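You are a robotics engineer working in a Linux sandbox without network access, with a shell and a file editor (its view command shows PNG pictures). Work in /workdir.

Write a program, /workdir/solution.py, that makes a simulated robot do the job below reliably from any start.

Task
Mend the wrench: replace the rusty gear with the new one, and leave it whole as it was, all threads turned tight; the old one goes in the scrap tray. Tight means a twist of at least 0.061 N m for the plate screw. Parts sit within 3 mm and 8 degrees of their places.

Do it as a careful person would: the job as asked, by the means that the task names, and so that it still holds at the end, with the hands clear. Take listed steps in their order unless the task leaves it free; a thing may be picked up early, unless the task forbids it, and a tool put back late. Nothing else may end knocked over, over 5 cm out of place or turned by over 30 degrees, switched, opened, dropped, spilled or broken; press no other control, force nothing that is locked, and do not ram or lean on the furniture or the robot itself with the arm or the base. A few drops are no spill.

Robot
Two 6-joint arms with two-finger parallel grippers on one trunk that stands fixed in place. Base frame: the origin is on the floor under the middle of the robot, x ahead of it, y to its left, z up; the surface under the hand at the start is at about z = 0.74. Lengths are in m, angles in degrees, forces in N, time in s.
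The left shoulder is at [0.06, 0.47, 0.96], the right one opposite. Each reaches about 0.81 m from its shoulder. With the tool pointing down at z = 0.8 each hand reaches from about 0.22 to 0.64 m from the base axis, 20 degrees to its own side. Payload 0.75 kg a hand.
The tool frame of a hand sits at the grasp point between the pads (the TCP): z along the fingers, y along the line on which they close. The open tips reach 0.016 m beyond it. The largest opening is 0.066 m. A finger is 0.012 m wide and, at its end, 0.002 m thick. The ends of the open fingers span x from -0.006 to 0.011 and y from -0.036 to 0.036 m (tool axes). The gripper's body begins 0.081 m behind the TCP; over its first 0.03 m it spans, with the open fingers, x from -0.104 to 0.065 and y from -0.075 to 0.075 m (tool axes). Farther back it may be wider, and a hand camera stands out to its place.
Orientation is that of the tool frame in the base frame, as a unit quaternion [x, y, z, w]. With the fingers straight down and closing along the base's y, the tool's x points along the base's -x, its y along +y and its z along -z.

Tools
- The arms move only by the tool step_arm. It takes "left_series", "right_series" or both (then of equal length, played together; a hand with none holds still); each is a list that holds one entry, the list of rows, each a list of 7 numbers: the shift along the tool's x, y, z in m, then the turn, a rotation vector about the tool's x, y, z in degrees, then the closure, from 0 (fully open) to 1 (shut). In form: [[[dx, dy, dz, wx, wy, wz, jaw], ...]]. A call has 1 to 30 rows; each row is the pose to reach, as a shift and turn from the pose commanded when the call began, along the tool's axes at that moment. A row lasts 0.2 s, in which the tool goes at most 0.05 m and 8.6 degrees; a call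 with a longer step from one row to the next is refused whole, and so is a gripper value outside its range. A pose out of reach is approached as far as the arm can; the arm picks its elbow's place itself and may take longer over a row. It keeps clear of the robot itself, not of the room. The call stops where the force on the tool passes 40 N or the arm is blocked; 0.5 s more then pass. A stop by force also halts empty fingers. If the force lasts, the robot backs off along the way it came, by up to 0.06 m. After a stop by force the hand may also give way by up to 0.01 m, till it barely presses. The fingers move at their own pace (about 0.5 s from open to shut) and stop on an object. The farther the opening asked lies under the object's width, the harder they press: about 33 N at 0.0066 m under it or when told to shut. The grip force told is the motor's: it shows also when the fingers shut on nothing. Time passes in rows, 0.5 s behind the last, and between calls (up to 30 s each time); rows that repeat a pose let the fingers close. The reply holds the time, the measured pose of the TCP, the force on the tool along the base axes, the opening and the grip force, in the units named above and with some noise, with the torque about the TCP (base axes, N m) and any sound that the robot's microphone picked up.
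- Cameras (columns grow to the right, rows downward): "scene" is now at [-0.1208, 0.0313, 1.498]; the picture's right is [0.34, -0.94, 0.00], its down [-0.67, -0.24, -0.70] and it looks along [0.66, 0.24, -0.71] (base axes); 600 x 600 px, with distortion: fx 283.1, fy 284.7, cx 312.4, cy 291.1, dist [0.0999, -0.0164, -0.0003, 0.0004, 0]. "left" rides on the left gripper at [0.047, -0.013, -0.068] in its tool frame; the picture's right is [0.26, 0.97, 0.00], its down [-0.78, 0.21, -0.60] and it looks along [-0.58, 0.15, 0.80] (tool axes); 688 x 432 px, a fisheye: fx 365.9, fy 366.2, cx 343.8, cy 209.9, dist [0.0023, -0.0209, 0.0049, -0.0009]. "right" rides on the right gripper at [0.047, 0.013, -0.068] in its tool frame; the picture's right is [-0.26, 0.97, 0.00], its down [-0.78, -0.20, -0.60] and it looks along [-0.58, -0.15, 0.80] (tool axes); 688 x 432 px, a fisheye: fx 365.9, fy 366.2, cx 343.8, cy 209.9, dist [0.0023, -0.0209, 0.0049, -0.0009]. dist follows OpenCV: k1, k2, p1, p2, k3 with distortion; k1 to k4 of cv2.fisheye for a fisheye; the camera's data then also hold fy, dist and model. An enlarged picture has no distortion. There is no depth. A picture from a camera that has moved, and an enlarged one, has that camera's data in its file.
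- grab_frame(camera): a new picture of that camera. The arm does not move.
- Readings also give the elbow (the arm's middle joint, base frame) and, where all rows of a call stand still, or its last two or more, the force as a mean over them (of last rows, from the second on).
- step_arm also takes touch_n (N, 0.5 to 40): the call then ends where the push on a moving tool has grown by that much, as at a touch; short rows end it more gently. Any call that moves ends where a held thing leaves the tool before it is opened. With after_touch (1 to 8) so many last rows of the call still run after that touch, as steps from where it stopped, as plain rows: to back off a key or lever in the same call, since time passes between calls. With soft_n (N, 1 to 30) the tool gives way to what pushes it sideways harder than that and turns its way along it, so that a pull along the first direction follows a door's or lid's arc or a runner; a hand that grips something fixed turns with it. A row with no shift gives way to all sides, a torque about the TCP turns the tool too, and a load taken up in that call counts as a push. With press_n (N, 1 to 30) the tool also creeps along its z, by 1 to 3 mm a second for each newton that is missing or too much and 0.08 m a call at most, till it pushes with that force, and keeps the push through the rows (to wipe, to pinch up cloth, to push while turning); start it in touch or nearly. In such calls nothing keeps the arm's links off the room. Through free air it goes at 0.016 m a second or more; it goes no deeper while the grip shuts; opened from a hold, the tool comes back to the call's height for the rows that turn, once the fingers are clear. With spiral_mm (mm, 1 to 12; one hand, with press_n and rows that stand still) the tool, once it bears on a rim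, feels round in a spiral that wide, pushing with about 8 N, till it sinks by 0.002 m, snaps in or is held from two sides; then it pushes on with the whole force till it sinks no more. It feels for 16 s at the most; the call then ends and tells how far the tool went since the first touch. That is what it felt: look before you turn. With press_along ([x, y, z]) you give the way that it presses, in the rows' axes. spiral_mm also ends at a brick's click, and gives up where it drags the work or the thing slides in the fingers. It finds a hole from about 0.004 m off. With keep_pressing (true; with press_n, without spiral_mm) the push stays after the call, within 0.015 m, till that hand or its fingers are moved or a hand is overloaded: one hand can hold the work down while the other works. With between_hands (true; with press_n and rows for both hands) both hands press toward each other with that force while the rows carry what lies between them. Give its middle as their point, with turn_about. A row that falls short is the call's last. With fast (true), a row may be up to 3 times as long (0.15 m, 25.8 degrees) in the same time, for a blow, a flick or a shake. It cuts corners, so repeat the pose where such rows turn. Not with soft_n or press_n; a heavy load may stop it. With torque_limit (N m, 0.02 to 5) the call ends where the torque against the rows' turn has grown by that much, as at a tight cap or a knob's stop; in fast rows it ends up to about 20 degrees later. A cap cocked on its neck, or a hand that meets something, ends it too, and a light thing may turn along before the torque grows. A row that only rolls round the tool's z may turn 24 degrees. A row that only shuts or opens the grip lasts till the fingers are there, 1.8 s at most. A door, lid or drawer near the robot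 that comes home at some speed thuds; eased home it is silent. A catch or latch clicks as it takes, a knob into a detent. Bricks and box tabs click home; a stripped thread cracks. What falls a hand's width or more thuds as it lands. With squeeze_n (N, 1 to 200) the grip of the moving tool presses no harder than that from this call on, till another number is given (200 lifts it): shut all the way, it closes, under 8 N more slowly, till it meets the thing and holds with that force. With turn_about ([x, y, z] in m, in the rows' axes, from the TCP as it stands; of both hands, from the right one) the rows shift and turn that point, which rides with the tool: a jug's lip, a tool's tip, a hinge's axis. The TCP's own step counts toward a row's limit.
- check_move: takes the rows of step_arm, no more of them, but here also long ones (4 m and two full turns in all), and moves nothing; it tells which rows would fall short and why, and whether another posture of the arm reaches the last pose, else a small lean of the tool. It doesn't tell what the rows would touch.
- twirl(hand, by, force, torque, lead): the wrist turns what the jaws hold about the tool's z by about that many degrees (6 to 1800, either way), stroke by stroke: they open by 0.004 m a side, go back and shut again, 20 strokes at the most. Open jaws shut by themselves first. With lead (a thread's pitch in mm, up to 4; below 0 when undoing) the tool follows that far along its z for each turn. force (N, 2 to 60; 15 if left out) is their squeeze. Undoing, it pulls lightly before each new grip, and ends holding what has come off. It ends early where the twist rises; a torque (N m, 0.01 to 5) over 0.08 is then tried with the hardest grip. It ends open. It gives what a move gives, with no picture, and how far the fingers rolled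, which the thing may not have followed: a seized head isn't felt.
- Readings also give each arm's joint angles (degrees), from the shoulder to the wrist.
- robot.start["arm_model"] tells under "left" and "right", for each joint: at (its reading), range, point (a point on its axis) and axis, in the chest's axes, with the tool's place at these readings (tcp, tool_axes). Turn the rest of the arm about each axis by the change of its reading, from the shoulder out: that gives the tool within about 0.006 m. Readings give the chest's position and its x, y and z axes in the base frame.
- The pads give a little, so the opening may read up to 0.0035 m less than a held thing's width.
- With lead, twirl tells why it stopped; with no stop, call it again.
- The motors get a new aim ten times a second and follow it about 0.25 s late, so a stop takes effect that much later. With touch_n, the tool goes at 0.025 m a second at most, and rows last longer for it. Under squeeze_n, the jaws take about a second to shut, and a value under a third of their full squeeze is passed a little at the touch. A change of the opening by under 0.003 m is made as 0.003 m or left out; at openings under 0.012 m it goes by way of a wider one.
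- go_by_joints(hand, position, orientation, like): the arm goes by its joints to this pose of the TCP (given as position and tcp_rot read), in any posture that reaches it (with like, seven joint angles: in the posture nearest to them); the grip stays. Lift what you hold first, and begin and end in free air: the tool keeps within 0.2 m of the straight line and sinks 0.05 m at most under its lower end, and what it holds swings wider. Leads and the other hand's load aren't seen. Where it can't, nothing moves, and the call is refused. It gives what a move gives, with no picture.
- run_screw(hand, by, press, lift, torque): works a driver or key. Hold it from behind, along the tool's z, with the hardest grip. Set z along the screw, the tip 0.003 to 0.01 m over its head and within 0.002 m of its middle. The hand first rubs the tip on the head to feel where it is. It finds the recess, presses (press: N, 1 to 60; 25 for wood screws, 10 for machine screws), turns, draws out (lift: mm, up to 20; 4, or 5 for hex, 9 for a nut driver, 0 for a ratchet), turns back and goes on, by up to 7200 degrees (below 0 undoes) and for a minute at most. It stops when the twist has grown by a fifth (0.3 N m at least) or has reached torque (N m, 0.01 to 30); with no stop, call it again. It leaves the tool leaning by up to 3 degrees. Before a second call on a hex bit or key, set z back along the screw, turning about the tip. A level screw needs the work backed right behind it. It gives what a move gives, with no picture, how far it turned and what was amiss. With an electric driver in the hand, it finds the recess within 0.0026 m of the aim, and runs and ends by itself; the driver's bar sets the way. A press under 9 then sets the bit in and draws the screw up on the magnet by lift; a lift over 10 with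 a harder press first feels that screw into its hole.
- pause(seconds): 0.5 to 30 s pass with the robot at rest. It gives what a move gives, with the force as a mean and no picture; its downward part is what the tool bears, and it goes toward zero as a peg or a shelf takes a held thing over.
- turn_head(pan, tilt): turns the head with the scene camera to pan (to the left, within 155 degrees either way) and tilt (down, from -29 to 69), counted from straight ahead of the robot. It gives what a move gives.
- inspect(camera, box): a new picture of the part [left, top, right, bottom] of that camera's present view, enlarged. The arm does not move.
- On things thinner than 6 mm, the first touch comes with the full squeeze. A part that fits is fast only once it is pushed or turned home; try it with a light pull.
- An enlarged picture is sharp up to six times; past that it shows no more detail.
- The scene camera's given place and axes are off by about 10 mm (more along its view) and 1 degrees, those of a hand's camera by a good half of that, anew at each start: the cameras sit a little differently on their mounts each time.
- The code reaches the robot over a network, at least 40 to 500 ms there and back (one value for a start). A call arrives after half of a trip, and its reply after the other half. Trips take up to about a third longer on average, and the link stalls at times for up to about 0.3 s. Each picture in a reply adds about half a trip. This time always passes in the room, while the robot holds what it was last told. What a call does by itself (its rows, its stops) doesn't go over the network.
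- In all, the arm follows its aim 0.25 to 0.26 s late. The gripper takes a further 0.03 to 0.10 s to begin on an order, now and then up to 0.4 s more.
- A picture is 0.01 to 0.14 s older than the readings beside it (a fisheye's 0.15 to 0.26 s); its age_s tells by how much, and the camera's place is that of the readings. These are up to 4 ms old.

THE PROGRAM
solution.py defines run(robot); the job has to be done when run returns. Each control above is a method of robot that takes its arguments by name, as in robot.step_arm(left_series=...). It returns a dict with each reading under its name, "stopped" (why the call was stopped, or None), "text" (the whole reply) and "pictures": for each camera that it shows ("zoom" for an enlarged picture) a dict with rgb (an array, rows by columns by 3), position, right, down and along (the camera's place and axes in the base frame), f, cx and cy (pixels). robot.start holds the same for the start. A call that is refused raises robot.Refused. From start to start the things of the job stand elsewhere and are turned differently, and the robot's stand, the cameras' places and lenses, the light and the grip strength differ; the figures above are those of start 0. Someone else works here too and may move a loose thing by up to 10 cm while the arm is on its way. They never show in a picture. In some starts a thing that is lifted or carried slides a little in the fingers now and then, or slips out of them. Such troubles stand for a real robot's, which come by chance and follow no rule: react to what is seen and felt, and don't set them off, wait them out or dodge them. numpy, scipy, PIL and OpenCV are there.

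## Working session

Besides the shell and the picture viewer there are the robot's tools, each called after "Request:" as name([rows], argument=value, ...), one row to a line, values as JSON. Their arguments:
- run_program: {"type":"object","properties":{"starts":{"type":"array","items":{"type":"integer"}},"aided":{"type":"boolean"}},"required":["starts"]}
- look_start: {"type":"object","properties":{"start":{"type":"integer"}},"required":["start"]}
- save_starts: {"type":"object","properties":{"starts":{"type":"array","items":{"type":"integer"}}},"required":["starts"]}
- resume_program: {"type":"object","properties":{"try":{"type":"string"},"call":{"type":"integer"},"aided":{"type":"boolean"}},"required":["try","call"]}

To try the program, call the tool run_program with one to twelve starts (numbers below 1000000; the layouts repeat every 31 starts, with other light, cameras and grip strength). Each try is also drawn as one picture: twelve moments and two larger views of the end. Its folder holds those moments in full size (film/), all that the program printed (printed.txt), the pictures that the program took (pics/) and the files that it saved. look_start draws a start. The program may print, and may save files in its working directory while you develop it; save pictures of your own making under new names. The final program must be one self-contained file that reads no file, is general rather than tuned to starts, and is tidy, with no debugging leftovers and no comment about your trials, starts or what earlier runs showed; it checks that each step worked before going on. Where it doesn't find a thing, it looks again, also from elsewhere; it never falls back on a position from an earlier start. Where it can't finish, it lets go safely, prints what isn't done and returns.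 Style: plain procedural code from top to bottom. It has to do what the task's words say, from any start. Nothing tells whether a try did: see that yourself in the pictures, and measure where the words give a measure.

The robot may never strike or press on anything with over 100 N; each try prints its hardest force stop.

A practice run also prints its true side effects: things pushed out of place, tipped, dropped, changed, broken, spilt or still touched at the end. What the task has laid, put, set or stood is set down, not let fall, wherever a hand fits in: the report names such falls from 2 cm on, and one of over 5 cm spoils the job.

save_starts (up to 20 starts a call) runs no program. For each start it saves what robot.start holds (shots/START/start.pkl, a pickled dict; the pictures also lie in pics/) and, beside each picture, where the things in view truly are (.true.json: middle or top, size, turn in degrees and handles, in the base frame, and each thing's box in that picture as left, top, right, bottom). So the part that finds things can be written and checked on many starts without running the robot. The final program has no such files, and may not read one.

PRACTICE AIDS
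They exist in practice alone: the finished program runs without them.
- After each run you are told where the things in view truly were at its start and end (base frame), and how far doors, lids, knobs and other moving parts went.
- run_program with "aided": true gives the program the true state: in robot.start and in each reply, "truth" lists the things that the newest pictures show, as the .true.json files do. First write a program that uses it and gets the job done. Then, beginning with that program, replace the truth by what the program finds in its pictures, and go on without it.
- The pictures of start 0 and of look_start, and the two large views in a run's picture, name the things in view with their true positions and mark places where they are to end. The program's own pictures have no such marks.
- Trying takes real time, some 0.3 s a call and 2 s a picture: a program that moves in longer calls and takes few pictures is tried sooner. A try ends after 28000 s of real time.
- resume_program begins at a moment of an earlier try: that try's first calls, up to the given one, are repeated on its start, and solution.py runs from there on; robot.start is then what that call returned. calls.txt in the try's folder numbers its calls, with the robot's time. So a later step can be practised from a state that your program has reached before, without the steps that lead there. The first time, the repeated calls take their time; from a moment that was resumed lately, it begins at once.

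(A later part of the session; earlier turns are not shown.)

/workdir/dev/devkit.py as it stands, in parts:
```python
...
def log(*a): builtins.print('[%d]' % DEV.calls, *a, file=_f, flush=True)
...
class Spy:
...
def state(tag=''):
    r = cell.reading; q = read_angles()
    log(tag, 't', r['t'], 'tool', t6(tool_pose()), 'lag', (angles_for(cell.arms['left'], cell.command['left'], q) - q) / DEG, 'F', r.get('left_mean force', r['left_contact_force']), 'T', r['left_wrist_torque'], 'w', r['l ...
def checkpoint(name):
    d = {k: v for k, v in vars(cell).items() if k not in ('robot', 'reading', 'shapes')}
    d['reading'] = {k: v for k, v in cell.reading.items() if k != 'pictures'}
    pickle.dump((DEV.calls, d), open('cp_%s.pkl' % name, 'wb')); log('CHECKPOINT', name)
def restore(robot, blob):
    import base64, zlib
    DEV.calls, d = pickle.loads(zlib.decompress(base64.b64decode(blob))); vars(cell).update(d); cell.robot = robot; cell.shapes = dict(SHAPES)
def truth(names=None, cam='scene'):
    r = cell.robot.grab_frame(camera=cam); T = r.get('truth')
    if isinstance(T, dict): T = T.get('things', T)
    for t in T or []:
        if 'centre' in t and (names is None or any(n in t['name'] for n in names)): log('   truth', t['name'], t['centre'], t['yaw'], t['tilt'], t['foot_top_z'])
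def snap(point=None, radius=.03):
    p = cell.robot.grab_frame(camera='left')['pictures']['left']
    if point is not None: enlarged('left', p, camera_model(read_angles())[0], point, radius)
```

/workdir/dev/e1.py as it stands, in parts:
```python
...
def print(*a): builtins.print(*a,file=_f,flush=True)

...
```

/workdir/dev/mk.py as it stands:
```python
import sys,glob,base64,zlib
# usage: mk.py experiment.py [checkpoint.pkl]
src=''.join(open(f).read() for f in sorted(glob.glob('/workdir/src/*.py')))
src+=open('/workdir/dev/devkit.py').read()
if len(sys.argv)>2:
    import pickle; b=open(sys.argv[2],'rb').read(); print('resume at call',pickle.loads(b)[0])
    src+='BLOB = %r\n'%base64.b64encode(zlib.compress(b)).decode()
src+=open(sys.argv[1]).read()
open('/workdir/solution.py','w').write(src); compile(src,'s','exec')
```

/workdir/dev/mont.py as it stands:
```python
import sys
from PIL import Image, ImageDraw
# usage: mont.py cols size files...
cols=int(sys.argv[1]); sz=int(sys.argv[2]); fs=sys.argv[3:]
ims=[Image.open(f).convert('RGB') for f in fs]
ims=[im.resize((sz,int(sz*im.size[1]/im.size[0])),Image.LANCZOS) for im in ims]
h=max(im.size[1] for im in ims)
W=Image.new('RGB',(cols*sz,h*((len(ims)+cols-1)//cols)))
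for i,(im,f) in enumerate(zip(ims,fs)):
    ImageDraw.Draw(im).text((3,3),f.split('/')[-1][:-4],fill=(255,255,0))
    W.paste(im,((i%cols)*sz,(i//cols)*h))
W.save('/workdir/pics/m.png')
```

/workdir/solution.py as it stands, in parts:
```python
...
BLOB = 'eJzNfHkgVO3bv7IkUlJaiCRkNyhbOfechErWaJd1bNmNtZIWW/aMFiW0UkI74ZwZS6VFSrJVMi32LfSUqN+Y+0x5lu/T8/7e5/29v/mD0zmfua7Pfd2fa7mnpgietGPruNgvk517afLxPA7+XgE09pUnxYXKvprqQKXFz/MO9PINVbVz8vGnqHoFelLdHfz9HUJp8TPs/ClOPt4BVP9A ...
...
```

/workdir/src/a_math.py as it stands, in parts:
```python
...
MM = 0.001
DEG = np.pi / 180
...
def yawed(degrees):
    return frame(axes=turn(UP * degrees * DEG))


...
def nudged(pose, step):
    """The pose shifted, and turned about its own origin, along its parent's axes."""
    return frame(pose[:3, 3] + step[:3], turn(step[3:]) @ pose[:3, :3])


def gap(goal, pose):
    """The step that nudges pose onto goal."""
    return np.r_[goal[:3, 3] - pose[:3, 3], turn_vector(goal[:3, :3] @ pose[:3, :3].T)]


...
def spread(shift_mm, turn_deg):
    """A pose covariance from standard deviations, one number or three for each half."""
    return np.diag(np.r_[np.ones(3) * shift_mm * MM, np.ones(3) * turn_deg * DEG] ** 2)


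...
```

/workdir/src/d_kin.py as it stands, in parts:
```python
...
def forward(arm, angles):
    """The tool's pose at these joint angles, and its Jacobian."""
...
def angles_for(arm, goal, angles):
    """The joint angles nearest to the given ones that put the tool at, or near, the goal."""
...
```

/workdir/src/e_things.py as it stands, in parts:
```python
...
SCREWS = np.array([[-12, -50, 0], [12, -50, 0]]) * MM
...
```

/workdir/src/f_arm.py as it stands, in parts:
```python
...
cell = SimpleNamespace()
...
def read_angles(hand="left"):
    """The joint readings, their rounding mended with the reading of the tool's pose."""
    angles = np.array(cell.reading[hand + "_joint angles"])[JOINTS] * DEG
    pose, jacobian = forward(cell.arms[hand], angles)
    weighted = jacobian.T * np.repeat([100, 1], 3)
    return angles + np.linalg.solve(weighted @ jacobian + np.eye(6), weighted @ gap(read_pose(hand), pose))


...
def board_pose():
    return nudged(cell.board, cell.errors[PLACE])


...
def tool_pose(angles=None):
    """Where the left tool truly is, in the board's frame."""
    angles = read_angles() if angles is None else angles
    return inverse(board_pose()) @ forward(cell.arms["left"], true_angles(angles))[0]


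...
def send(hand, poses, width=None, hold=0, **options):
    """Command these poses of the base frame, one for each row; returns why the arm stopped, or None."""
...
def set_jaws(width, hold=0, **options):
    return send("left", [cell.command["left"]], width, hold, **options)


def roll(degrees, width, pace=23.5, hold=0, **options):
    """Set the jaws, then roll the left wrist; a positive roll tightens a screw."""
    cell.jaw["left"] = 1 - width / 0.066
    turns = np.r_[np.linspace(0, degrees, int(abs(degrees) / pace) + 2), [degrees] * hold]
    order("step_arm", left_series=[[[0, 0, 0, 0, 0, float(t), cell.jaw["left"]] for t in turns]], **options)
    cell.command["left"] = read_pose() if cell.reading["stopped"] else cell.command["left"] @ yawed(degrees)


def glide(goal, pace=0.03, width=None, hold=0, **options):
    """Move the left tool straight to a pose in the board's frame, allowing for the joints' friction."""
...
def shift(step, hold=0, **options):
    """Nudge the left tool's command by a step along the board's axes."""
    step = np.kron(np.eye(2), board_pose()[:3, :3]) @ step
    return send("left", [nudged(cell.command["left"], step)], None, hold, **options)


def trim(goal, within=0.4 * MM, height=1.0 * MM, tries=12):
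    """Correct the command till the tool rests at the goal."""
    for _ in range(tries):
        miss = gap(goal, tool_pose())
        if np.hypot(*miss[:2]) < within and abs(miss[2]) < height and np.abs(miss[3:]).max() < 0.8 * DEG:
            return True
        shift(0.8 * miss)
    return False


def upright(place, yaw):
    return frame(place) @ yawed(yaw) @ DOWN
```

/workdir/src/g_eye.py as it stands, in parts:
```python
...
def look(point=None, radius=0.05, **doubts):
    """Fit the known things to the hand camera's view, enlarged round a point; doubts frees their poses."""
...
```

```bash
cd /workdir; R=$(ls -d runs/* | tail -1); cat $R/log.txt; python3 dev/mont.py 3 500 $(ls $R/pics/*zoom.png | tail -6)
```

```text
[94]  t 127.9 tool [-12.59 -47.04  47.8    0.55  -0.18  90.17] lag [ 0.1  -0.64  0.55  0.72 -0.59 -0.16] F [-5.4, 7.8, 2.4] T [-0.12, -0.12, -0.03] w 0.0198 0.3
[95]  t 130.0 tool [-12.48 -47.1   49.04   0.68  -0.09  90.2 ] lag [ 0.26 -0.53 -0.03  0.63 -0.23 -0.01] F [-6.1, 8.7, -0.8] T [-0.06, -0.15, -0.06] w 0.0195 0.1
[96] shut t 131.6 tool [-12.45 -47.5   49.85   0.68  -0.08  90.19] lag [ 0.24 -0.54  0.16  0.61 -0.41 -0.01] F [-7.78, 10.75, 0.28] T [-0.13, -0.11, -0.04] w 0.0069 30.2
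[99] back t 135.5 tool [-12.04 -48.24  51.06   0.31   0.35   0.83] lag [ 0.26 -0.52  0.34  0.52 -0.45 -0.61] F [-4.01, 5.72, 0.23] T [-0.1, -0.04, 0.13] w 0.015 0.0
[100] shut t 137.2 tool [-12.08 -49.33  51.28   0.12   0.28   0.66] lag [ 0.21 -0.53  0.42  0.46 -0.33 -0.46] F [-4.02, 5.4, 0.16] T [-0.08, -0.07, 0.06] w 0.0063 30.3
[103] undo 0.5 t 139.9 tool [-12.08 -49.33  51.28   0.12   0.28   0.66] lag [ 0.21 -0.54  0.42  0.46 -0.33  0.04] F [-4.25, 5.45, 0.11] T [-0.04, -0.11, 0.04] w 0.0063 29.8
[104] undo 0.5 t 141.5 tool [-12.08 -49.36  51.26   0.21   0.29   1.06] lag [ 0.19 -0.62  0.57  0.51 -0.48  0.1 ] F [-7.88, 10.25, 0.15] T [-0.21, -0.08, -0.13] w 0.0063 30.2
[105] undo 0.5 t 143.2 tool [-12.06 -49.35  51.26   0.2    0.3    1.34] lag [ 0.2  -0.62  0.58  0.49 -0.48  0.33] F [0.0, 1.13, 0.32] T [0.09, 0.09, -0.12] w 0.0063 29.7
[106] undo 0.5 t 144.8 tool [-12.06 -49.35  51.26   0.2    0.31   1.56] lag [ 0.2  -0.62  0.58  0.49 -0.48  0.62] F [4.66, -5.15, 1.89] T [0.12, 0.11, -0.15] w 0.0063 30.2
[107] undo 0.5 t 146.5 tool [-12.07 -49.36  51.26   0.21   0.29   2.19] lag [ 0.19 -0.62  0.58  0.5  -0.49  0.48] F [-0.13, 0.46, 0.95] T [0.03, 0.03, -0.12] w 0.0063 29.6
[108] undo 0.5 t 148.2 tool [-12.05 -49.37  51.26   0.23   0.26   2.98] lag [ 0.18 -0.61  0.57  0.54 -0.47  0.16] F [0.04, 0.9, 0.88] T [0.0, 0.0, -0.14] w 0.0063 29.2
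[109] undo 1.0 t 149.8 tool [-12.06 -49.37  51.26   0.23   0.26   3.67] lag [ 0.18 -0.61  0.57  0.54 -0.47  0.47] F [0.03, 1.03, 0.42] T [0.04, -0.02, -0.11] w 0.0063 30.0
[110] undo 1.0 t 151.5 tool [-12.05 -49.36  51.26   0.23   0.27   5.01] lag [ 0.18 -0.61  0.57  0.53 -0.48  0.14] F [0.02, 1.35, 0.78] T [0.04, -0.01, -0.15] w 0.0063 29.7
[111] undo 2.0 t 153.2 tool [-12.07 -49.36  51.25   0.24   0.26   6.77] lag [ 0.18 -0.62  0.57  0.54 -0.48  0.37] F [-0.06, 1.45, 1.34] T [0.02, -0.01, -0.12] w 0.0063 29.8
[112] undo 3.0 t 154.8 tool [-12.07 -49.35  51.25   0.24   0.27   9.61] lag [ 0.19 -0.62  0.58  0.52 -0.49  0.54] F [-0.91, 2.05, 0.8] T [-0.04, -0.02, -0.13] w 0.0063 29.8
[113] undo 10.0 t 156.5 tool [-12.06 -49.37  51.24   0.26   0.24  19.9 ] lag [ 0.19 -0.62  0.57  0.52 -0.48  0.26] F [-2.87, 4.58, 1.34] T [-0.04, -0.03, -0.14] w 0.0063 29.6
[114] undo 20.0 t 158.2 tool [-12.07 -49.26  51.31   0.32   0.23  40.03] lag [ 0.2  -0.61  0.58  0.5  -0.51  0.15] F [-4.56, 6.82, -0.17] T [-0.06, -0.03, -0.09] w 0.0063 29.8
[115] undo 70.0 t 160.2 tool [-12.37 -49.15  51.36   0.56   0.02 109.93] lag [ 0.2  -0.61  0.6   0.45 -0.62  0.26] F [-4.76, 6.3, 0.52] T [-0.14, -0.1, -0.11] w 0.0063 29.3
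[118]    truth plate screw [0.402, 0.039, 0.781] 19.0 0 [0.772, 0.789]
[118]    truth plate screw [0.426, 0.039, 0.78] -90.0 0 [0.772, 0.789]
[119] back t 166.7 tool [-11.49 -50.11  51.66   0.28   0.07 150.9 ] lag [ 0.21 -0.62  0.69  0.43 -0.37 -0.69] F [0.55, -0.24, 0.76] T [-0.04, -0.01, 0.09] w 0.0153 0.1
[120] undo t 171.2 tool [-11.89 -50.83  51.97   0.1    0.14 109.63] lag [ 0.13 -0.6   0.71  0.46 -0.33  0.48] F [1.01, -0.97, -0.08] T [0.03, 0.1, -0.07] w 0.0063 29.9
[123]    truth plate screw [0.402, 0.039, 0.781] -41.0 0 [0.773, 0.79]
[123]    truth plate screw [0.426, 0.039, 0.78] -90.0 0 [0.772, 0.789]
[124] back t 177.4 tool [-12.84 -49.99  51.46   0.62  -0.13 150.52] lag [ 0.12 -0.66  0.72  0.4  -0.65 -0.4 ] F [-4.13, 4.84, 0.99] T [-0.07, -0.13, 0.08] w 0.015 0.0
[125] undo t 181.8 tool [-12.39 -49.74  52.06   0.39   0.05 109.5 ] lag [ 0.15 -0.53  0.59  0.47 -0.54  0.64] F [-2.65, 5.14, -0.1] T [0.05, 0.09, -0.08] w 0.0063 29.9
[128]    truth plate screw [0.402, 0.039, 0.782] -99.0 0 [0.774, 0.791]
[128]    truth plate screw [0.426, 0.039, 0.78] -90.0 0 [0.772, 0.789]
[129] back t 188.3 tool [-12.31 -49.33  51.65   0.51  -0.27 150.85] lag [ 0.16 -0.59  0.63  0.54 -0.62 -0.73] F [-4.3, 5.69, 0.33] T [-0.12, -0.04, 0.07] w 0.0153 0.0
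[130] undo t 192.7 tool [-12.2  -49.71  52.15   0.47   0.11 109.93] lag [ 0.19 -0.59  0.72  0.4  -0.66  0.27] F [0.83, -0.87, 2.67] T [0.08, 0.04, -0.1] w 0.0063 29.1
[133]    truth plate screw [0.402, 0.039, 0.783] -159.0 0 [0.774, 0.791]
[133]    truth plate screw [0.426, 0.039, 0.78] -90.0 0 [0.772, 0.789]
[133] CHECKPOINT tw
```

View /workdir/pics/m.png

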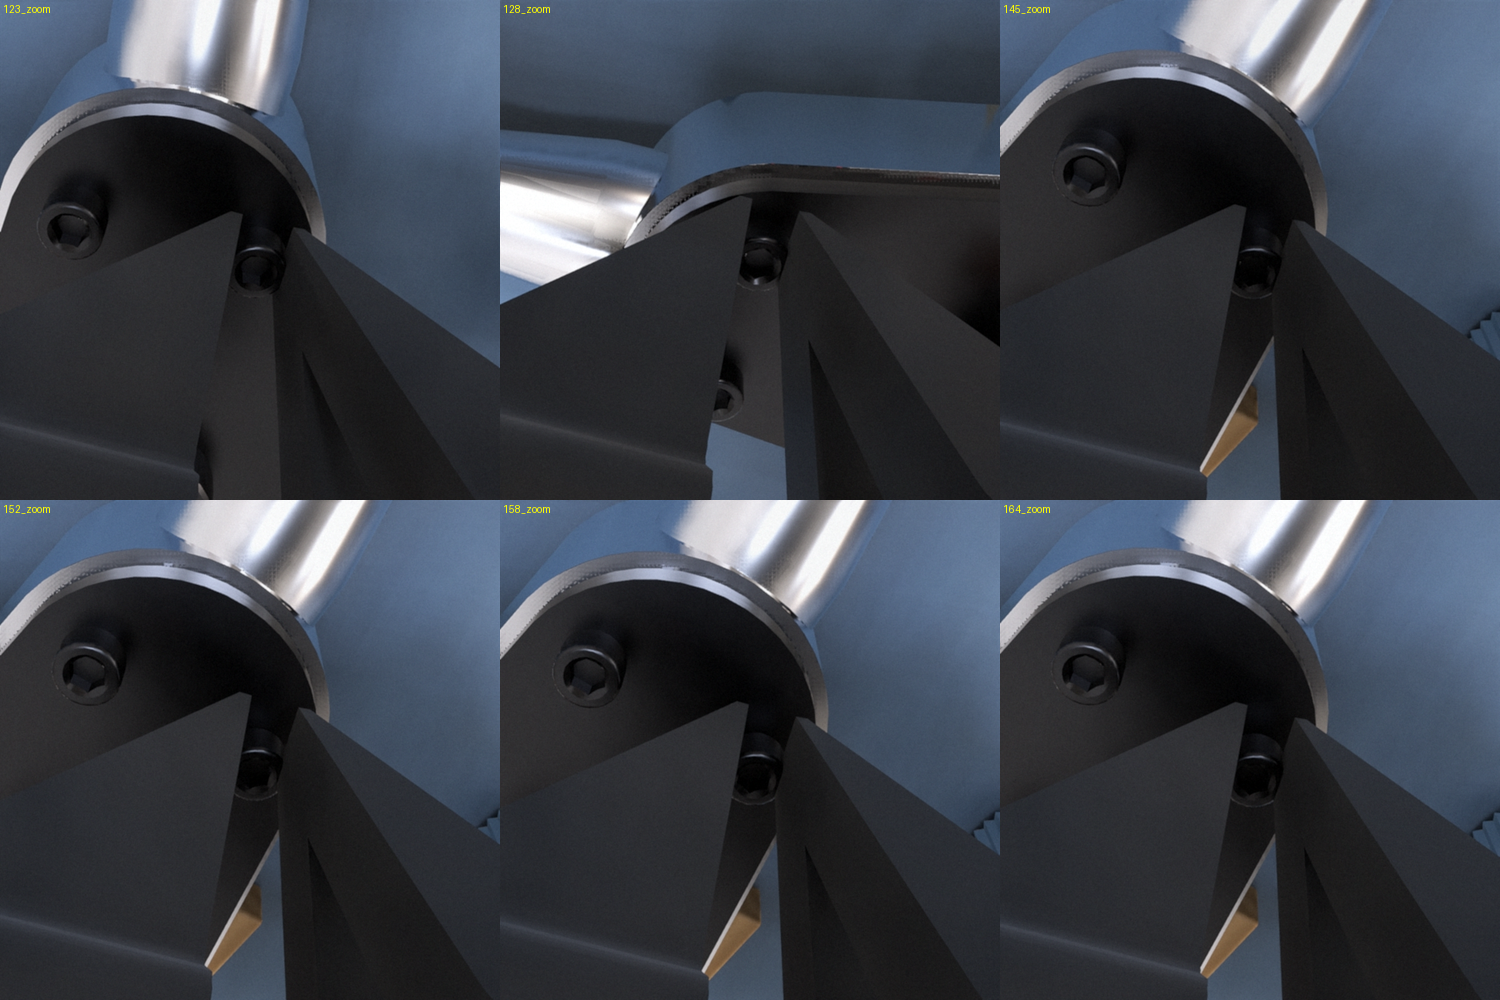

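```bash
cd /workdir && cat > dev/x5.py <<'EOF'
def run(robot):
    restore(Spy(robot), BLOB)
    state()
    for i in range(3):
        set_jaws(0)
        roll(320,0,hold=2); state('do')
        set_jaws(.015); shift(np.r_[0,0,-.001,0,0,0])
        roll(-320,.015,hold=2); state('back'); truth(['screw'],'left')
    set_jaws(0)
    for i in range(16):
        roll(10,0,hold=2); state('do')
        if i%2: truth(['screw'],'left')
    roll(160,0,hold=2); state('do'); truth(['screw'],'left')
    snap(SCREWS[0]+[0,0,.035])
    for i in range(6):
        roll(-4,0,hold=2); state('undo')
    truth(['screw'],'left')
    roll(-296,0,hold=2); state('undo'); truth(['screw'],'left')
    for i in range(13):
        set_jaws(.015)
        roll(320,.015); state('back'); set_jaws(0)
        roll(-320,0); state('undo')
        truth(['screw'],'left')
    snap(SCREWS[0]+[0,0,.035])
    set_jaws(.02)
    snap(SCREWS[0]+[0,0,.035])
    checkpoint('tw')
EOF
python3 dev/mk.py dev/x5.py runs/011_start3/cp_tw.pkl
```

```text
resume at call 133
```

Request:
resume_program(try="011_start3", call=133, aided=true)

```text
start 3: the program ran to its end; ended at 435 s after 126 calls; force stops 0; side effects: none; picture: runs/012_start3/film.png
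truly, at the start (base frame, m): gear middle [0.324, 0.042, 0.779], turned 132.0 degrees; ratchet cover plate middle [0.415, 0.07, 0.786], turned -90.0 degrees; plate screw middle [0.403, 0.038, 0.78], turned -90.0 degrees; plate screw middle [0.427, 0.038, 0.78], turned -90.0 degrees; red reversing lever middle [0.415, 0.05, 0.791], turned -90.0 degrees; rusty gear middle [0.415, 0.088, 0.785], turned -90.0 degrees; scrap tray top [0.49, 0.303, 0.756], turned -90.0 degrees; wrench body middle [0.415, -0.031, 0.766], turned -90.0 degrees; blue work board middle [0.45, 0.018, 0.767], turned -90.0 degrees; yellow t-handle hex key middle [0.47, -0.277, 0.811], turned -90.0 degrees; scrap tray middle [0.49, 0.303, 0.766], turned -90.0 degrees; wrench leaflet middle [0.747, -0.021, 0.873], turned -84.0 degrees
truly, at the end (base frame, m): ratchet pawl middle [0.414, 0.058, 0.776], turned -90.0 degrees; gear middle [0.324, 0.042, 0.779], turned 132.0 degrees; ratchet cover plate middle [0.414, 0.07, 0.786], turned -90.0 degrees; plate screw middle [0.402, 0.038, 0.785], turned -13.0 degrees; plate screw middle [0.427, 0.038, 0.78], turned -90.0 degrees; red reversing lever middle [0.405, 0.188, 0.758], turned -180.0 degrees; rusty gear middle [0.414, 0.088, 0.785], turned -90.0 degrees; scrap tray top [0.49, 0.303, 0.756], turned -90.0 degrees; wrench body middle [0.415, -0.031, 0.766], turned -90.0 degrees; blue work board middle [0.45, 0.018, 0.767], turned -90.0 degrees; scrap tray middle [0.49, 0.303, 0.766], turned -90.0 degrees; yellow t-handle hex key middle [0.47, -0.277, 0.811], turned -90.0 degrees; wrench leaflet middle [0.747, -0.021, 0.873], turned -84.0 degrees
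```

```bash
cd /workdir; R=$(ls -d runs/* | tail -1); grep -v "screw \[0.42" $R/log.txt; python3 dev/mont.py 3 500 $(ls $R/pics/*zoom.png | tail -3)
```

```text
[133]  t 192.7 tool [-12.2  -49.71  52.15   0.47   0.11 109.93] lag [ 0.19 -0.59  0.72  0.4  -0.66  0.27] F [0.83, -0.87, 2.67] T [0.08, 0.04, -0.1] w 0.0063 29.1
[135] do t 199.8 tool [-12.14 -49.69  51.47   0.49  -0.19 150.53] lag [ 0.16 -0.66  0.73  0.5  -0.61 -0.39] F [-2.52, 3.18, 0.48] T [0.14, 0.05, 0.09] w 0.0063 30.2
[138] back t 206.4 tool [-11.9  -50.81  50.97   0.08   0.21 109.78] lag [ 0.14 -0.57  0.64  0.41 -0.26  0.37] F [2.25, -3.02, 0.36] T [0.09, 0.06, -0.11] w 0.0153 0.0
[139]    truth plate screw [0.402, 0.039, 0.782] -119.0 0 [0.773, 0.79]
[141] do t 212.4 tool [-11.24 -50.16  50.54   0.18   0.18 150.76] lag [ 0.24 -0.59  0.6   0.41 -0.21 -0.52] F [-6.37, 7.84, 0.02] T [-0.2, -0.18, 0.07] w 0.0063 29.8
[144] back t 219.6 tool [-11.48 -50.51  50.56   0.1    0.22 109.94] lag [ 0.2  -0.54  0.71  0.4  -0.37  0.27] F [0.38, 0.31, 1.38] T [0.09, 0.07, -0.08] w 0.0153 0.0
[145]    truth plate screw [0.402, 0.039, 0.781] -62.0 0 [0.773, 0.79]
[147] do t 225.6 tool [-11.26 -50.13  49.87   0.27   0.05 150.75] lag [ 0.22 -0.65  0.79  0.45 -0.45 -0.53] F [-1.93, 2.77, 0.35] T [0.06, 0.13, 0.1] w 0.0066 29.7
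[150] back t 233.0 tool [-11.97 -48.87  48.83   0.51  -0.05 109.71] lag [ 0.22 -0.55  0.59  0.52 -0.64  0.49] F [-4.4, 6.29, 0.32] T [-0.05, -0.04, -0.1] w 0.0147 0.0
[151]    truth plate screw [0.403, 0.039, 0.781] -15.0 0 [0.772, 0.789]
[153] do t 236.4 tool [-12.26 -49.07  48.83   0.52   0.04 100.81] lag [ 0.2  -0.55  0.58  0.48 -0.64 -0.62] F [-5.08, 5.94, 0.55] T [-0.05, 0.0, 0.09] w 0.0072 29.9
[154] do t 238.1 tool [-12.13 -49.09  48.84   0.46   0.01  90.8 ] lag [ 0.19 -0.54  0.58  0.55 -0.61 -0.65] F [-3.86, 4.99, 0.23] T [-0.04, -0.02, 0.1] w 0.0072 29.7
[155]    truth plate screw [0.403, 0.039, 0.781] -34.0 0 [0.772, 0.789]
[156] do t 240.3 tool [-12.07 -49.04  48.85   0.42  -0.04  80.44] lag [ 0.17 -0.53  0.54  0.64 -0.57 -0.33] F [0.72, -0.48, 1.52] T [0.17, 0.12, 0.08] w 0.0072 29.9
[157] do t 241.9 tool [-12.05 -49.07  48.86   0.42   0.03  70.77] lag [ 0.18 -0.55  0.58  0.6  -0.6  -0.65] F [-4.35, 5.77, 1.2] T [-0.05, 0.02, 0.12] w 0.0072 30.2
[158]    truth plate screw [0.403, 0.039, 0.781] -54.0 0 [0.772, 0.789]
[159] do t 244.1 tool [-12.03 -49.11  48.87   0.39   0.07  60.93] lag [ 0.18 -0.54  0.57  0.59 -0.57 -0.8 ] F [0.28, -0.07, -0.02] T [0.1, 0.12, 0.12] w 0.0072 29.9
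[160] do t 245.8 tool [-11.96 -49.05  48.87   0.39   0.08  50.57] lag [ 0.18 -0.55  0.59  0.62 -0.6  -0.45] F [-5.75, 8.3, 0.44] T [-0.11, -0.11, 0.11] w 0.0072 30.3
[161]    truth plate screw [0.403, 0.039, 0.78] -74.0 0 [0.772, 0.789]
[162] do t 247.9 tool [-11.74 -49.18  48.79   0.31   0.06  40.76] lag [ 0.18 -0.55  0.56  0.65 -0.5  -0.65] F [1.88, -2.45, 3.49] T [0.22, 0.08, 0.13] w 0.0072 29.7
[163] do t 249.6 tool [-11.72 -49.29  48.81   0.26   0.1   30.47] lag [ 0.18 -0.55  0.56  0.62 -0.47 -0.34] F [-0.76, 1.13, 1.96] T [0.14, 0.12, 0.16] w 0.0072 29.9
[164]    truth plate screw [0.403, 0.039, 0.78] -92.0 0 [0.772, 0.789]
[165] do t 251.8 tool [-11.96 -49.27  48.83   0.26   0.24  20.6 ] lag [ 0.2  -0.56  0.59  0.52 -0.55 -0.43] F [-6.96, 9.29, 0.24] T [-0.13, -0.13, 0.09] w 0.0072 30.0
[166] do t 253.5 tool [-11.77 -49.35  48.85   0.22   0.22  10.9 ] lag [ 0.2  -0.57  0.61  0.54 -0.52 -0.74] F [-0.55, 0.73, 1.05] T [0.09, 0.1, 0.14] w 0.0072 29.6
[167]    truth plate screw [0.403, 0.039, 0.78] -92.0 0 [0.772, 0.789]
[168] do t 255.6 tool [-11.65 -49.36  48.84   0.2    0.17   0.68] lag [ 0.19 -0.56  0.58  0.6  -0.46 -0.54] F [-0.82, 1.39, 0.33] T [0.0, 0.12, 0.16] w 0.0069 29.9
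[169] do t 257.3 tool [-12.03 -49.41  48.88   0.21   0.3   -9.15] lag [ 0.18 -0.59  0.65  0.53 -0.6  -0.7 ] F [-3.28, 4.93, 0.13] T [-0.09, -0.03, 0.16] w 0.0069 30.0
[170]    truth plate screw [0.403, 0.039, 0.78] -94.0 0 [0.772, 0.789]
[171] do t 259.5 tool [-11.66 -49.53  48.89   0.12   0.23 -19.17] lag [ 0.2  -0.58  0.63  0.54 -0.48 -0.66] F [0.57, -1.24, 0.71] T [0.06, 0.12, 0.16] w 0.0072 30.1
[172] do t 261.1 tool [-11.24 -49.85  48.88   0.05   0.07 -29.13] lag [ 0.19 -0.56  0.6   0.6  -0.3  -0.73] F [4.03, -5.25, 0.81] T [0.06, 0.09, 0.16] w 0.0072 30.8
[173]    truth plate screw [0.403, 0.039, 0.78] -95.0 0 [0.772, 0.789]
[174] do t 263.4 tool [-11.78 -49.61  48.89   0.06   0.28 -39.27] lag [ 0.2  -0.58  0.63  0.51 -0.49 -0.55] F [-0.65, -0.14, 0.18] T [0.06, 0.13, 0.16] w 0.0072 29.9
[175] do t 265.0 tool [-11.79 -49.73  48.9   -0.01   0.28 -49.23] lag [ 0.2  -0.58  0.64  0.47 -0.47 -0.58] F [-0.34, -0.19, 0.69] T [0.01, 0.07, 0.17] w 0.0072 29.9
[176]    truth plate screw [0.403, 0.039, 0.78] -96.0 0 [0.772, 0.789]
[177] do t 268.4 tool [-11.68 -49.72  49.46   0.39   0.01 150.75] lag [ 0.23 -0.53  0.67  0.42 -0.54 -0.52] F [0.33, -0.5, 3.76] T [0.15, 0.14, 0.26] w 0.0069 30.6
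[178]    truth plate screw [0.403, 0.039, 0.78] -104.0 0 [0.772, 0.789]
[181] undo t 271.6 tool [-11.7  -49.68  49.46   0.31  -0.08 154.18] lag [ 0.2  -0.51  0.63  0.51 -0.51 -0.01] F [-1.1, 2.31, 3.32] T [-0.1, 0.05, -0.05] w 0.0066 30.4
[182] undo t 273.3 tool [-11.47 -49.79  49.34   0.13  -0.04 158.07] lag [ 0.19 -0.47  0.53  0.57 -0.32  0.08] F [6.85, -8.11, 4.41] T [0.13, 0.18, 0.01] w 0.0066 30.0
[183] undo t 274.9 tool [-11.51 -49.77  49.45   0.11  -0.14 161.97] lag [ 0.17 -0.48  0.56  0.63 -0.38  0.14] F [-4.44, 6.17, 1.1] T [-0.11, -0.18, -0.08] w 0.0063 30.3
[184] undo t 276.6 tool [-11.35 -49.71  49.55   0.1   -0.16 165.73] lag [ 0.18 -0.48  0.6   0.64 -0.41  0.38] F [-0.06, 1.69, 2.4] T [-0.22, -0.12, -0.14] w 0.0063 29.6
[185] undo t 278.3 tool [-11.16 -49.71  49.57   0.1   -0.1  169.56] lag [ 0.21 -0.49  0.61  0.6  -0.39  0.6 ] F [-0.1, 1.47, 2.12] T [-0.17, -0.15, -0.18] w 0.0063 29.9
[186] undo t 279.9 tool [-11.24 -49.73  49.46   0.19  -0.17 173.68] lag [ 0.2  -0.55  0.7   0.59 -0.49  0.48] F [-2.35, 4.25, 1.58] T [-0.15, -0.05, -0.2] w 0.0063 29.7
[187]    truth plate screw [0.403, 0.039, 0.78] -101.0 0 [0.772, 0.789]
[188] undo t 284.5 tool [-11.69 -50.69  49.96   0.07   0.11 109.9 ] lag [ 0.14 -0.5   0.72  0.49 -0.41  0.22] F [2.09, -1.91, 2.18] T [0.16, 0.07, -0.09] w 0.0063 30.5
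[189]    truth plate screw [0.403, 0.039, 0.781] -162.0 0 [0.773, 0.79]
[191] back t 291.2 tool [-12.1  -50.02  50.26   0.38  -0.07 150.86] lag [ 0.15 -0.48  0.73  0.47 -0.68 -0.72] F [-5.9, 7.4, 0.7] T [-0.05, -0.11, 0.07] w 0.0153 0.0
[193] undo t 296.4 tool [-12.09 -49.24  50.75   0.53   0.08 109.37] lag [ 0.23 -0.43  0.74  0.41 -0.89  0.87] F [-5.4, 6.8, 4.2] T [0.06, 0.05, -0.11] w 0.0063 30.1
[194]    truth plate screw [0.403, 0.038, 0.782] 142.0 0 [0.773, 0.79]
[196] back t 302.9 tool [-10.95 -50.44  50.16   0.05   0.22 151.03] lag [ 0.23 -0.47  0.69  0.45 -0.32 -0.8 ] F [1.8, -1.7, 0.8] T [-0.04, 0.04, 0.08] w 0.0153 0.0
[198] undo t 308.0 tool [-11.62 -50.98  50.78   0.07   0.16 109.37] lag [ 0.14 -0.49  0.86  0.45 -0.56  0.77] F [3.3, -3.1, 3.2] T [0.1, 0.17, -0.11] w 0.0072 30.0
[199]    truth plate screw [0.403, 0.038, 0.782] 97.0 0 [0.774, 0.791]
[201] back t 314.1 tool [-11.9  -51.1   50.78   0.28   0.24 151.  ] lag [ 0.15 -0.51  0.9   0.33 -0.62 -0.82] F [-3.5, 3.6, 0.5] T [-0.09, -0.04, 0.09] w 0.0153 0.0
[203] undo t 319.2 tool [-11.98 -51.29  51.09  -0.02   0.18 109.34] lag [ 0.09 -0.4   0.75  0.45 -0.45  0.74] F [3.4, -2.6, 2.6] T [0.06, 0.19, -0.06] w 0.0072 29.8
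[204]    truth plate screw [0.403, 0.038, 0.783] 56.0 0 [0.775, 0.792]
[206] back t 325.4 tool [-11.58 -51.18  51.17  -0.11   0.13 150.55] lag [ 0.09 -0.38  0.73  0.57 -0.4  -0.51] F [2.5, -3.1, 1.2] T [0.06, 0.1, 0.06] w 0.0153 0.0
[208] undo t 330.7 tool [-11.8  -51.1   52.15   0.02   0.17 109.44] lag [ 0.12 -0.33  0.83  0.45 -0.64  0.67] F [0.3, 0.0, 2.5] T [0.07, 0.13, -0.08] w 0.0066 30.5
[209]    truth plate screw [0.403, 0.038, 0.784] 16.0 0 [0.775, 0.792]
[211] back t 336.7 tool [-11.91 -51.05  50.58  -0.01   0.12 150.98] lag [ 0.08 -0.41  0.67  0.53 -0.37 -0.92] F [-3.0, 2.8, 2.2] T [-0.09, -0.05, 0.09] w 0.0147 0.1
[213] undo t 341.8 tool [-12.38 -50.34  51.16   0.39   0.04 109.22] lag [ 0.11 -0.47  0.9   0.48 -0.91  0.88] F [-1.7, 1.8, 3.1] T [0.14, 0.09, -0.03] w 0.0069 29.6
[214]    truth plate screw [0.403, 0.038, 0.785] -33.0 0 [0.776, 0.793]
[216] back t 347.8 tool [-11.79 -50.39  50.06   0.17  -0.03 150.95] lag [ 0.13 -0.49  0.72  0.54 -0.51 -0.85] F [-2.7, 2.8, 1.1] T [0.04, -0.05, 0.04] w 0.015 0.0
[218] undo t 352.9 tool [-12.01 -50.82  50.76   0.18   0.19 109.55] lag [ 0.14 -0.47  0.82  0.4  -0.62  0.6 ] F [-2.2, 1.6, 1.5] T [0.08, 0.04, -0.06] w 0.0072 30.4
[219]    truth plate screw [0.403, 0.038, 0.785] -77.0 0 [0.777, 0.794]
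[221] back t 358.5 tool [-11.66 -51.12  50.26   0.03   0.24 150.96] lag [ 0.13 -0.46  0.71  0.44 -0.32 -0.83] F [3.2, -4.0, 0.2] T [0.02, 0.1, 0.09] w 0.0153 0.1
[223] undo t 363.6 tool [-12.03 -51.55  50.95  -0.02   0.12 109.41] lag [ 0.05 -0.47  0.86  0.51 -0.52  0.61] F [1.9, -2.2, 1.3] T [0.09, 0.05, -0.1] w 0.0072 30.0
[224]    truth plate screw [0.403, 0.038, 0.786] -122.0 0 [0.778, 0.795]
[226] back t 370.1 tool [-12.07 -51.2   49.78   0.06   0.22 150.99] lag [ 0.09 -0.48  0.64  0.44 -0.27 -0.91] F [4.1, -4.4, 0.9] T [0.02, 0.08, 0.07] w 0.0153 0.2
[228] undo t 375.2 tool [-12.27 -51.02  49.96   0.08   0.1  109.38] lag [ 0.07 -0.49  0.7   0.5  -0.42  0.67] F [1.5, -1.2, 1.2] T [0.06, 0.05, -0.1] w 0.0069 29.8
[229]    truth plate screw [0.402, 0.038, 0.786] -167.0 1 [0.777, 0.794]
[231] back t 381.1 tool [-12.68 -51.    49.97   0.33   0.15 150.64] lag [ 0.08 -0.5   0.71  0.36 -0.52 -0.53] F [0.5, -0.8, 0.7] T [0.13, 0.03, 0.06] w 0.015 0.0
[233] undo t 386.2 tool [-12.29 -51.17  49.97   0.05   0.18 109.34] lag [ 0.08 -0.48  0.67  0.43 -0.37  0.74] F [1.2, -0.8, 0.9] T [0.01, 0.1, -0.1] w 0.0072 29.7
[234]    truth plate screw [0.403, 0.037, 0.785] 160.0 1 [0.777, 0.794]
[236] back t 391.8 tool [-12.27 -51.01  49.97   0.11   0.11 150.66] lag [ 0.07 -0.46  0.64  0.49 -0.37 -0.61] F [1.1, -2.5, 1.9] T [0.14, 0.0, 0.09] w 0.015 0.0
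[238] undo t 397.1 tool [-12.47 -50.82  50.06   0.2    0.15 109.84] lag [ 0.09 -0.48  0.7   0.43 -0.52  0.26] F [-1.4, 1.0, 0.6] T [0.04, 0.03, -0.06] w 0.0072 30.1
[239]    truth plate screw [0.402, 0.038, 0.786] 111.0 0 [0.777, 0.794]
[241] back t 402.8 tool [-11.67 -50.6   50.05   0.02  -0.05 150.98] lag [ 0.1  -0.49  0.7   0.63 -0.42 -0.95] F [1.1, -0.8, 0.5] T [0.0, 0.12, 0.11] w 0.0153 0.0
[243] undo t 407.8 tool [-12.17 -51.52  50.07  -0.05   0.18 109.33] lag [ 0.06 -0.48  0.71  0.46 -0.31  0.72] F [2.7, -3.1, 0.6] T [0.11, 0.09, -0.09] w 0.0069 30.2
[244]    truth plate screw [0.403, 0.037, 0.785] 69.0 0 [0.777, 0.794]
[246] back t 414.4 tool [-12.79 -50.55  49.56   0.35   0.01 150.78] lag [ 0.08 -0.49  0.61  0.44 -0.49 -0.7 ] F [-6.3, 6.1, 0.8] T [-0.07, 0.01, 0.1] w 0.015 0.1
[248] undo t 419.5 tool [-12.67 -49.87  49.55   0.4    0.03 109.4 ] lag [ 0.11 -0.48  0.59  0.48 -0.6   0.7 ] F [-1.5, 3.1, 2.0] T [0.08, 0.08, -0.1] w 0.0069 30.2
[249]    truth plate screw [0.403, 0.038, 0.785] 28.0 0 [0.777, 0.794]
[251] back t 425.5 tool [-12.35 -49.85  49.45   0.36  -0.12 150.85] lag [ 0.13 -0.48  0.58  0.51 -0.53 -0.74] F [-0.1, -0.6, 1.1] T [-0.03, 0.05, 0.11] w 0.015 0.1
[253] undo t 430.6 tool [-12.48 -50.23  49.86   0.34   0.06 109.35] lag [ 0.11 -0.5   0.69  0.47 -0.62  0.75] F [-3.6, 5.2, 0.5] T [-0.08, 0.01, -0.08] w 0.0072 29.5
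[254]    truth plate screw [0.403, 0.037, 0.786] -13.0 0 [0.777, 0.794]
[259] CHECKPOINT tw
```

View /workdir/pics/m.png

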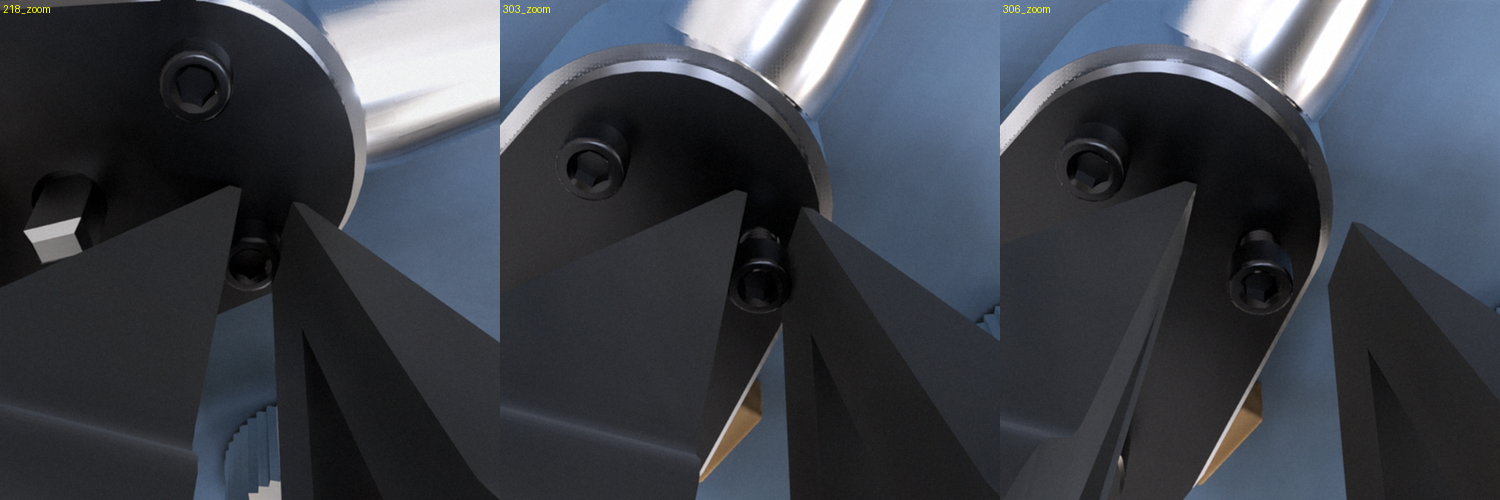

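```bash
cd /workdir && cat > dev/x6.py <<'EOF'
def run(robot):
    restore(Spy(robot), BLOB)
    glide(upright([.0,.09,.06],0)); state()
    arm=cell.arms['left']; q0=read_angles(); c0=angles_for(arm,cell.command['left'],q0); D=[]
    for j,st,n in ((0,.1,10),(1,.2,12),(2,.2,10),(3,.1,10),(4,.1,10)):
        for k in list(range(1,n+1))+list(range(n-1,-n//2-1,-1))+list(range(-n//2+1,1)):
            c=c0.copy(); c[j]+=k*st*DEG; P=forward(arm,c)[0]
            send('left',[P@yawed(2),P],hold=1)
            D.append((j,k*st,(c-q0)/DEG,(read_angles()-q0)/DEG,cell.reading['left_contact_force'],cell.reading['left_wrist_torque']))
            log(j,'%.1f'%(k*st),*D[-1][2:])
EOF
python3 dev/mk.py dev/x6.py runs/008_start3/cp_cal.pkl
```

```text
resume at call 42
```

Request:
resume_program(try="008_start3", call=42)

```text
start 3: the program ran to its end; ended at 291 s after 157 calls; force stops 0; side effects: none; picture: runs/013_start3/film.png
truly, at the start (base frame, m): gear middle [0.324, 0.042, 0.779], turned 132.0 degrees; ratchet cover plate middle [0.415, 0.07, 0.786], turned -90.0 degrees; plate screw middle [0.403, 0.038, 0.78], turned -90.0 degrees; plate screw middle [0.427, 0.038, 0.78], turned -90.0 degrees; red reversing lever middle [0.415, 0.05, 0.791], turned -90.0 degrees; rusty gear middle [0.415, 0.088, 0.785], turned -90.0 degrees; scrap tray top [0.49, 0.303, 0.756], turned -90.0 degrees; wrench body middle [0.415, -0.031, 0.766], turned -90.0 degrees; blue work board middle [0.45, 0.018, 0.767], turned -90.0 degrees; yellow t-handle hex key middle [0.47, -0.277, 0.811], turned -90.0 degrees; scrap tray middle [0.49, 0.303, 0.766], turned -90.0 degrees; wrench leaflet middle [0.747, -0.021, 0.873], turned -84.0 degrees
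truly, at the end (base frame, m): gear middle [0.324, 0.042, 0.779], turned 132.0 degrees; ratchet cover plate middle [0.415, 0.07, 0.786], turned -90.0 degrees; plate screw middle [0.403, 0.038, 0.78], turned -90.0 degrees; plate screw middle [0.427, 0.038, 0.78], turned -90.0 degrees; red reversing lever middle [0.415, 0.05, 0.791], turned -90.0 degrees; rusty gear middle [0.415, 0.089, 0.785], turned -87.0 degrees; scrap tray top [0.49, 0.303, 0.756], turned -90.0 degrees; scrap tray middle [0.49, 0.303, 0.766], turned -90.0 degrees; blue work board middle [0.45, 0.018, 0.767], turned -90.0 degrees; wrench body middle [0.415, -0.031, 0.766], turned -90.0 degrees; yellow t-handle hex key middle [0.47, -0.277, 0.811], turned -90.0 degrees; wrench leaflet middle [0.747, -0.021, 0.873], turned -84.0 degrees
```

```bash
cd /workdir; R=$(ls -d runs/* | tail -1); python3 - $R <<'EOF'
import re,sys,numpy as np
rows={}
for l in open(sys.argv[1]+'/log.txt').read().split('\n')[1:]:
    v=[float(x) for x in re.findall(r'-?\d+\.?\d*(?:e-?\+?\d+)?',l)]
    if len(v)<20: continue
    j=int(v[1]); rows.setdefault(j,[]).append((v[3+j],v[9+j],v[9:15]))
for j,r in rows.items():
    print('joint',j); print(' cmd',' '.join('%5.2f'%a[0] for a in r)); print(' q  ',' '.join('%5.2f'%a[1] for a in r)); print(' others range',np.ptp([a[2] for a in r],axis=0).round(2))
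EOF
```

```text
joint 0
 cmd -0.18 -0.08  0.02  0.12  0.22  0.32  0.42  0.52  0.62  0.72  0.62  0.52  0.42  0.32  0.22  0.12  0.02 -0.08 -0.18 -0.28 -0.38 -0.48 -0.58 -0.68 -0.78 -0.68 -0.58 -0.48 -0.38 -0.28
 q   -0.04 -0.01 -0.02 -0.01 -0.02 -0.03  0.13  0.22  0.25  0.26  0.35  0.34  0.36  0.36  0.35  0.34  0.31  0.13  0.15 -0.07 -0.08 -0.26 -0.24 -0.47 -0.47 -0.58 -0.58 -0.59 -0.59 -0.56
 others range [0.95 0.24 0.43 0.51 0.56 1.12]
joint 1
 cmd -1.10 -0.90 -0.70 -0.50 -0.30 -0.10  0.10  0.30  0.50  0.70  0.90  1.10  0.90  0.70  0.50  0.30  0.10 -0.10 -0.30 -0.50 -0.70 -0.90 -1.10 -1.30 -1.50 -1.70 -1.90 -2.10 -2.30 -2.50 -2.30 -2.10 -1.90 -1.70 -1.50 -1.30
 q   -0.31 -0.28 -0.30 -0.30 -0.30 -0.17  0.04  0.26  0.38  0.52  0.72  0.97  1.02  1.02  0.95  0.97  0.96  0.98  0.92  0.82  0.41  0.38  0.15 -0.01 -0.32 -0.52 -0.84 -0.98 -1.21 -1.40 -1.40 -1.41 -1.42 -1.42 -1.41 -1.41
 others range [0.12 2.44 0.1  0.58 0.5  0.78]
joint 2
 cmd  0.96  1.16  1.36  1.56  1.76  1.96  2.16  2.36  2.56  2.76  2.56  2.36  2.16  1.96  1.76  1.56  1.36  1.16  0.96  0.76  0.56  0.36  0.16 -0.04 -0.24 -0.04  0.16  0.36  0.56  0.76
 q    0.57  0.53  0.86  1.10  1.37  1.36  1.63  1.92  2.15  2.34  2.36  2.36  2.33  2.28  1.75  1.64  1.61  1.20  1.03  0.69  0.53  0.47  0.11  0.01 -0.36 -0.34 -0.36 -0.36 -0.29 -0.04
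 others range [0.07 0.15 2.72 0.31 0.64 0.45]
joint 3
 cmd  0.24  0.34  0.44  0.54  0.64  0.74  0.84  0.94  1.04  1.14  1.04  0.94  0.84  0.74  0.64  0.54  0.44  0.34  0.24  0.14  0.04 -0.06 -0.16 -0.26 -0.36 -0.26 -0.16 -0.06  0.04  0.14
 q    0.19  0.19  0.17  0.10  0.19  0.73  0.66  0.49  0.69  0.83  0.61  0.66  0.50  0.48  0.39  0.32  0.31  0.19 -0.20 -0.09 -0.19 -0.56 -0.46 -0.52 -0.62 -0.40 -0.43 -0.34 -0.20 -0.20
 others range [0.07 0.07 0.45 1.45 0.72 0.6 ]
joint 4
 cmd -0.35 -0.25 -0.15 -0.05  0.05  0.15  0.25  0.35  0.45  0.55  0.45  0.35  0.25  0.15  0.05 -0.05 -0.15 -0.25 -0.35 -0.45 -0.55 -0.65 -0.75 -0.85 -0.95 -0.85 -0.75 -0.65 -0.55 -0.45
 q    0.15 -0.14  0.11  0.23  0.52  0.11  0.46  0.58  0.83  0.71  0.64  0.43  0.53  0.25  0.02  0.33  0.05 -0.07 -0.26 -0.29 -0.27 -0.19 -0.28 -0.60 -0.72 -0.58 -0.74 -0.15 -0.19 -0.37
 others range [0.06 0.07 0.09 0.61 1.57 0.62]
```

```bash
cd /workdir && python3 - <<'EOF'
s=open('src/f_arm.py').read()
i=s.index('def trim('); j=s.index('def upright')
s=s[:i]+'''def steer(goal, rise, gain=0.6):
    """One small step: the command rises (or sinks) by so much, and is corrected sideways toward the goal."""
    arm, angles = cell.arms["left"], read_angles()
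    step = gain * gap(goal, tool_pose(angles))
    step[2] = rise
    step = np.kron(np.eye(2), board_pose()[:3, :3]) @ step
    swing = np.linalg.solve(forward(arm, angles)[1], step)[0]
    command = angles_for(arm, nudged(cell.command["left"], step), angles)
    if abs(swing) > 0.04 * DEG:
        command[0] = angles[0] + np.sign(swing) * max(np.sign(swing) * (command[0] - angles[0]), 0.2 * DEG + abs(swing))
    send("left", [forward(arm, command)[0]], hold=2)


def push():
    """The upward force that the left hand reads, the joints' friction included."""
    return cell.reading.get("left_mean force", cell.reading["left_contact_force"])[2]


def lower(goal, force=6.0, pace=3 * MM):
    for _ in range(40):
        left = tool_pose()[2, 3] - goal[2, 3]
        if left < 0.5 * MM or push() > force:
            break
        steer(goal, -np.clip(left / 2, min(left, pace), 4 * pace))
        state("lower")


def lift(goal, pace=5 * MM):
    for _ in range(40):
        if tool_pose()[2, 3] > goal[2, 3] or push() < -35:
            break
        steer(goal, pace)
        state("lift")


def travel(goal, width=None):
    here = tool_pose()
    height = 0.125
    for pose in (here, goal):
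        glide(nudged(pose, np.r_[0, 0, max(height - pose[2, 3], 0), 0, 0, 0]))
    glide(goal, width=width)


'''+s[j:]
open('src/f_arm.py','w').write(s)
EOF
cat > dev/x7.py <<'EOF'
def run(robot):
    restore(Spy(robot), BLOB)
    lift(upright(SCREWS[0]+[0,0,.072],110),8*MM)
    glide(upright(SCREWS[1]+[0,0,.075],110)); state()
    roll(320,.016)
    lower(upright(SCREWS[1]+[0,0,.049],-210))
    for i in range(10):
        set_jaws(0); roll(-320,0); state('undo')
        if i<9: set_jaws(.015); roll(320,.015)
    set_jaws(.018)
    lift(upright(SCREWS[1]+[0,0,.072],110),8*MM)
    glide(upright([0,-.04,.10],90)); glide(upright([0,0,.09],90),width=.046)
    r=look([0,-.015,.035],.05, plate=spread([1,1,0],[0,0,.3]), body=spread([1,1,0],[0,0,.3]))
    c=r['plate']['pose'][:3,3]*[1,1,0]
    lower(upright(c+[0,0,.0495],90))
    set_jaws(0,hold=2); state('shut'); snap([0,-.015,.035],.05)
    checkpoint('plate')
    lift(upright(c+[0,0,.1],90)); snap([0,-.015,.08],.05); truth(None,'left')
    travel(upright([0,.13,.06],90)); state()
    for b in ([180,200,330,350],): cell.robot.inspect(camera='scene',box=b)
    lower(upright([0,.13,.0],90)); snap([0,.115,.01],.05)
    set_jaws(.046); state('open'); truth(['plate'],'left')
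    del cell.poses['plate']
    for yaw in (-60,0,90):
        travel(upright([0,-.01,.09],yaw),.05); look([0,-.02,.03],.05,body=spread([1,1,0],[0,0,.3]),rusty=spread([1,1,0],[0,0,10]))
    checkpoint('open')
    lower(upright([0,0,.061],90)); set_jaws(0,hold=2); state('shut')
    lift(upright([0,0,.1],90)); snap([0,0,.08],.04)
    travel(upright([.075,.215,.1],90)); lower(upright([.075,.215,.04],90)); set_jaws(.04); state('open'); snap([.075,.215,.03],.06)
    del cell.poses['rusty']
    for yaw in (-150,-60,0,90):
        travel(upright([0,-.01,.08],yaw),.066); look([0,-.02,.02],.05,body=spread([1,1,0],[0,0,.3]))
    checkpoint('empty')
EOF
python3 dev/mk.py dev/x7.py runs/012_start3/cp_tw.pkl
```

```text
resume at call 259
```

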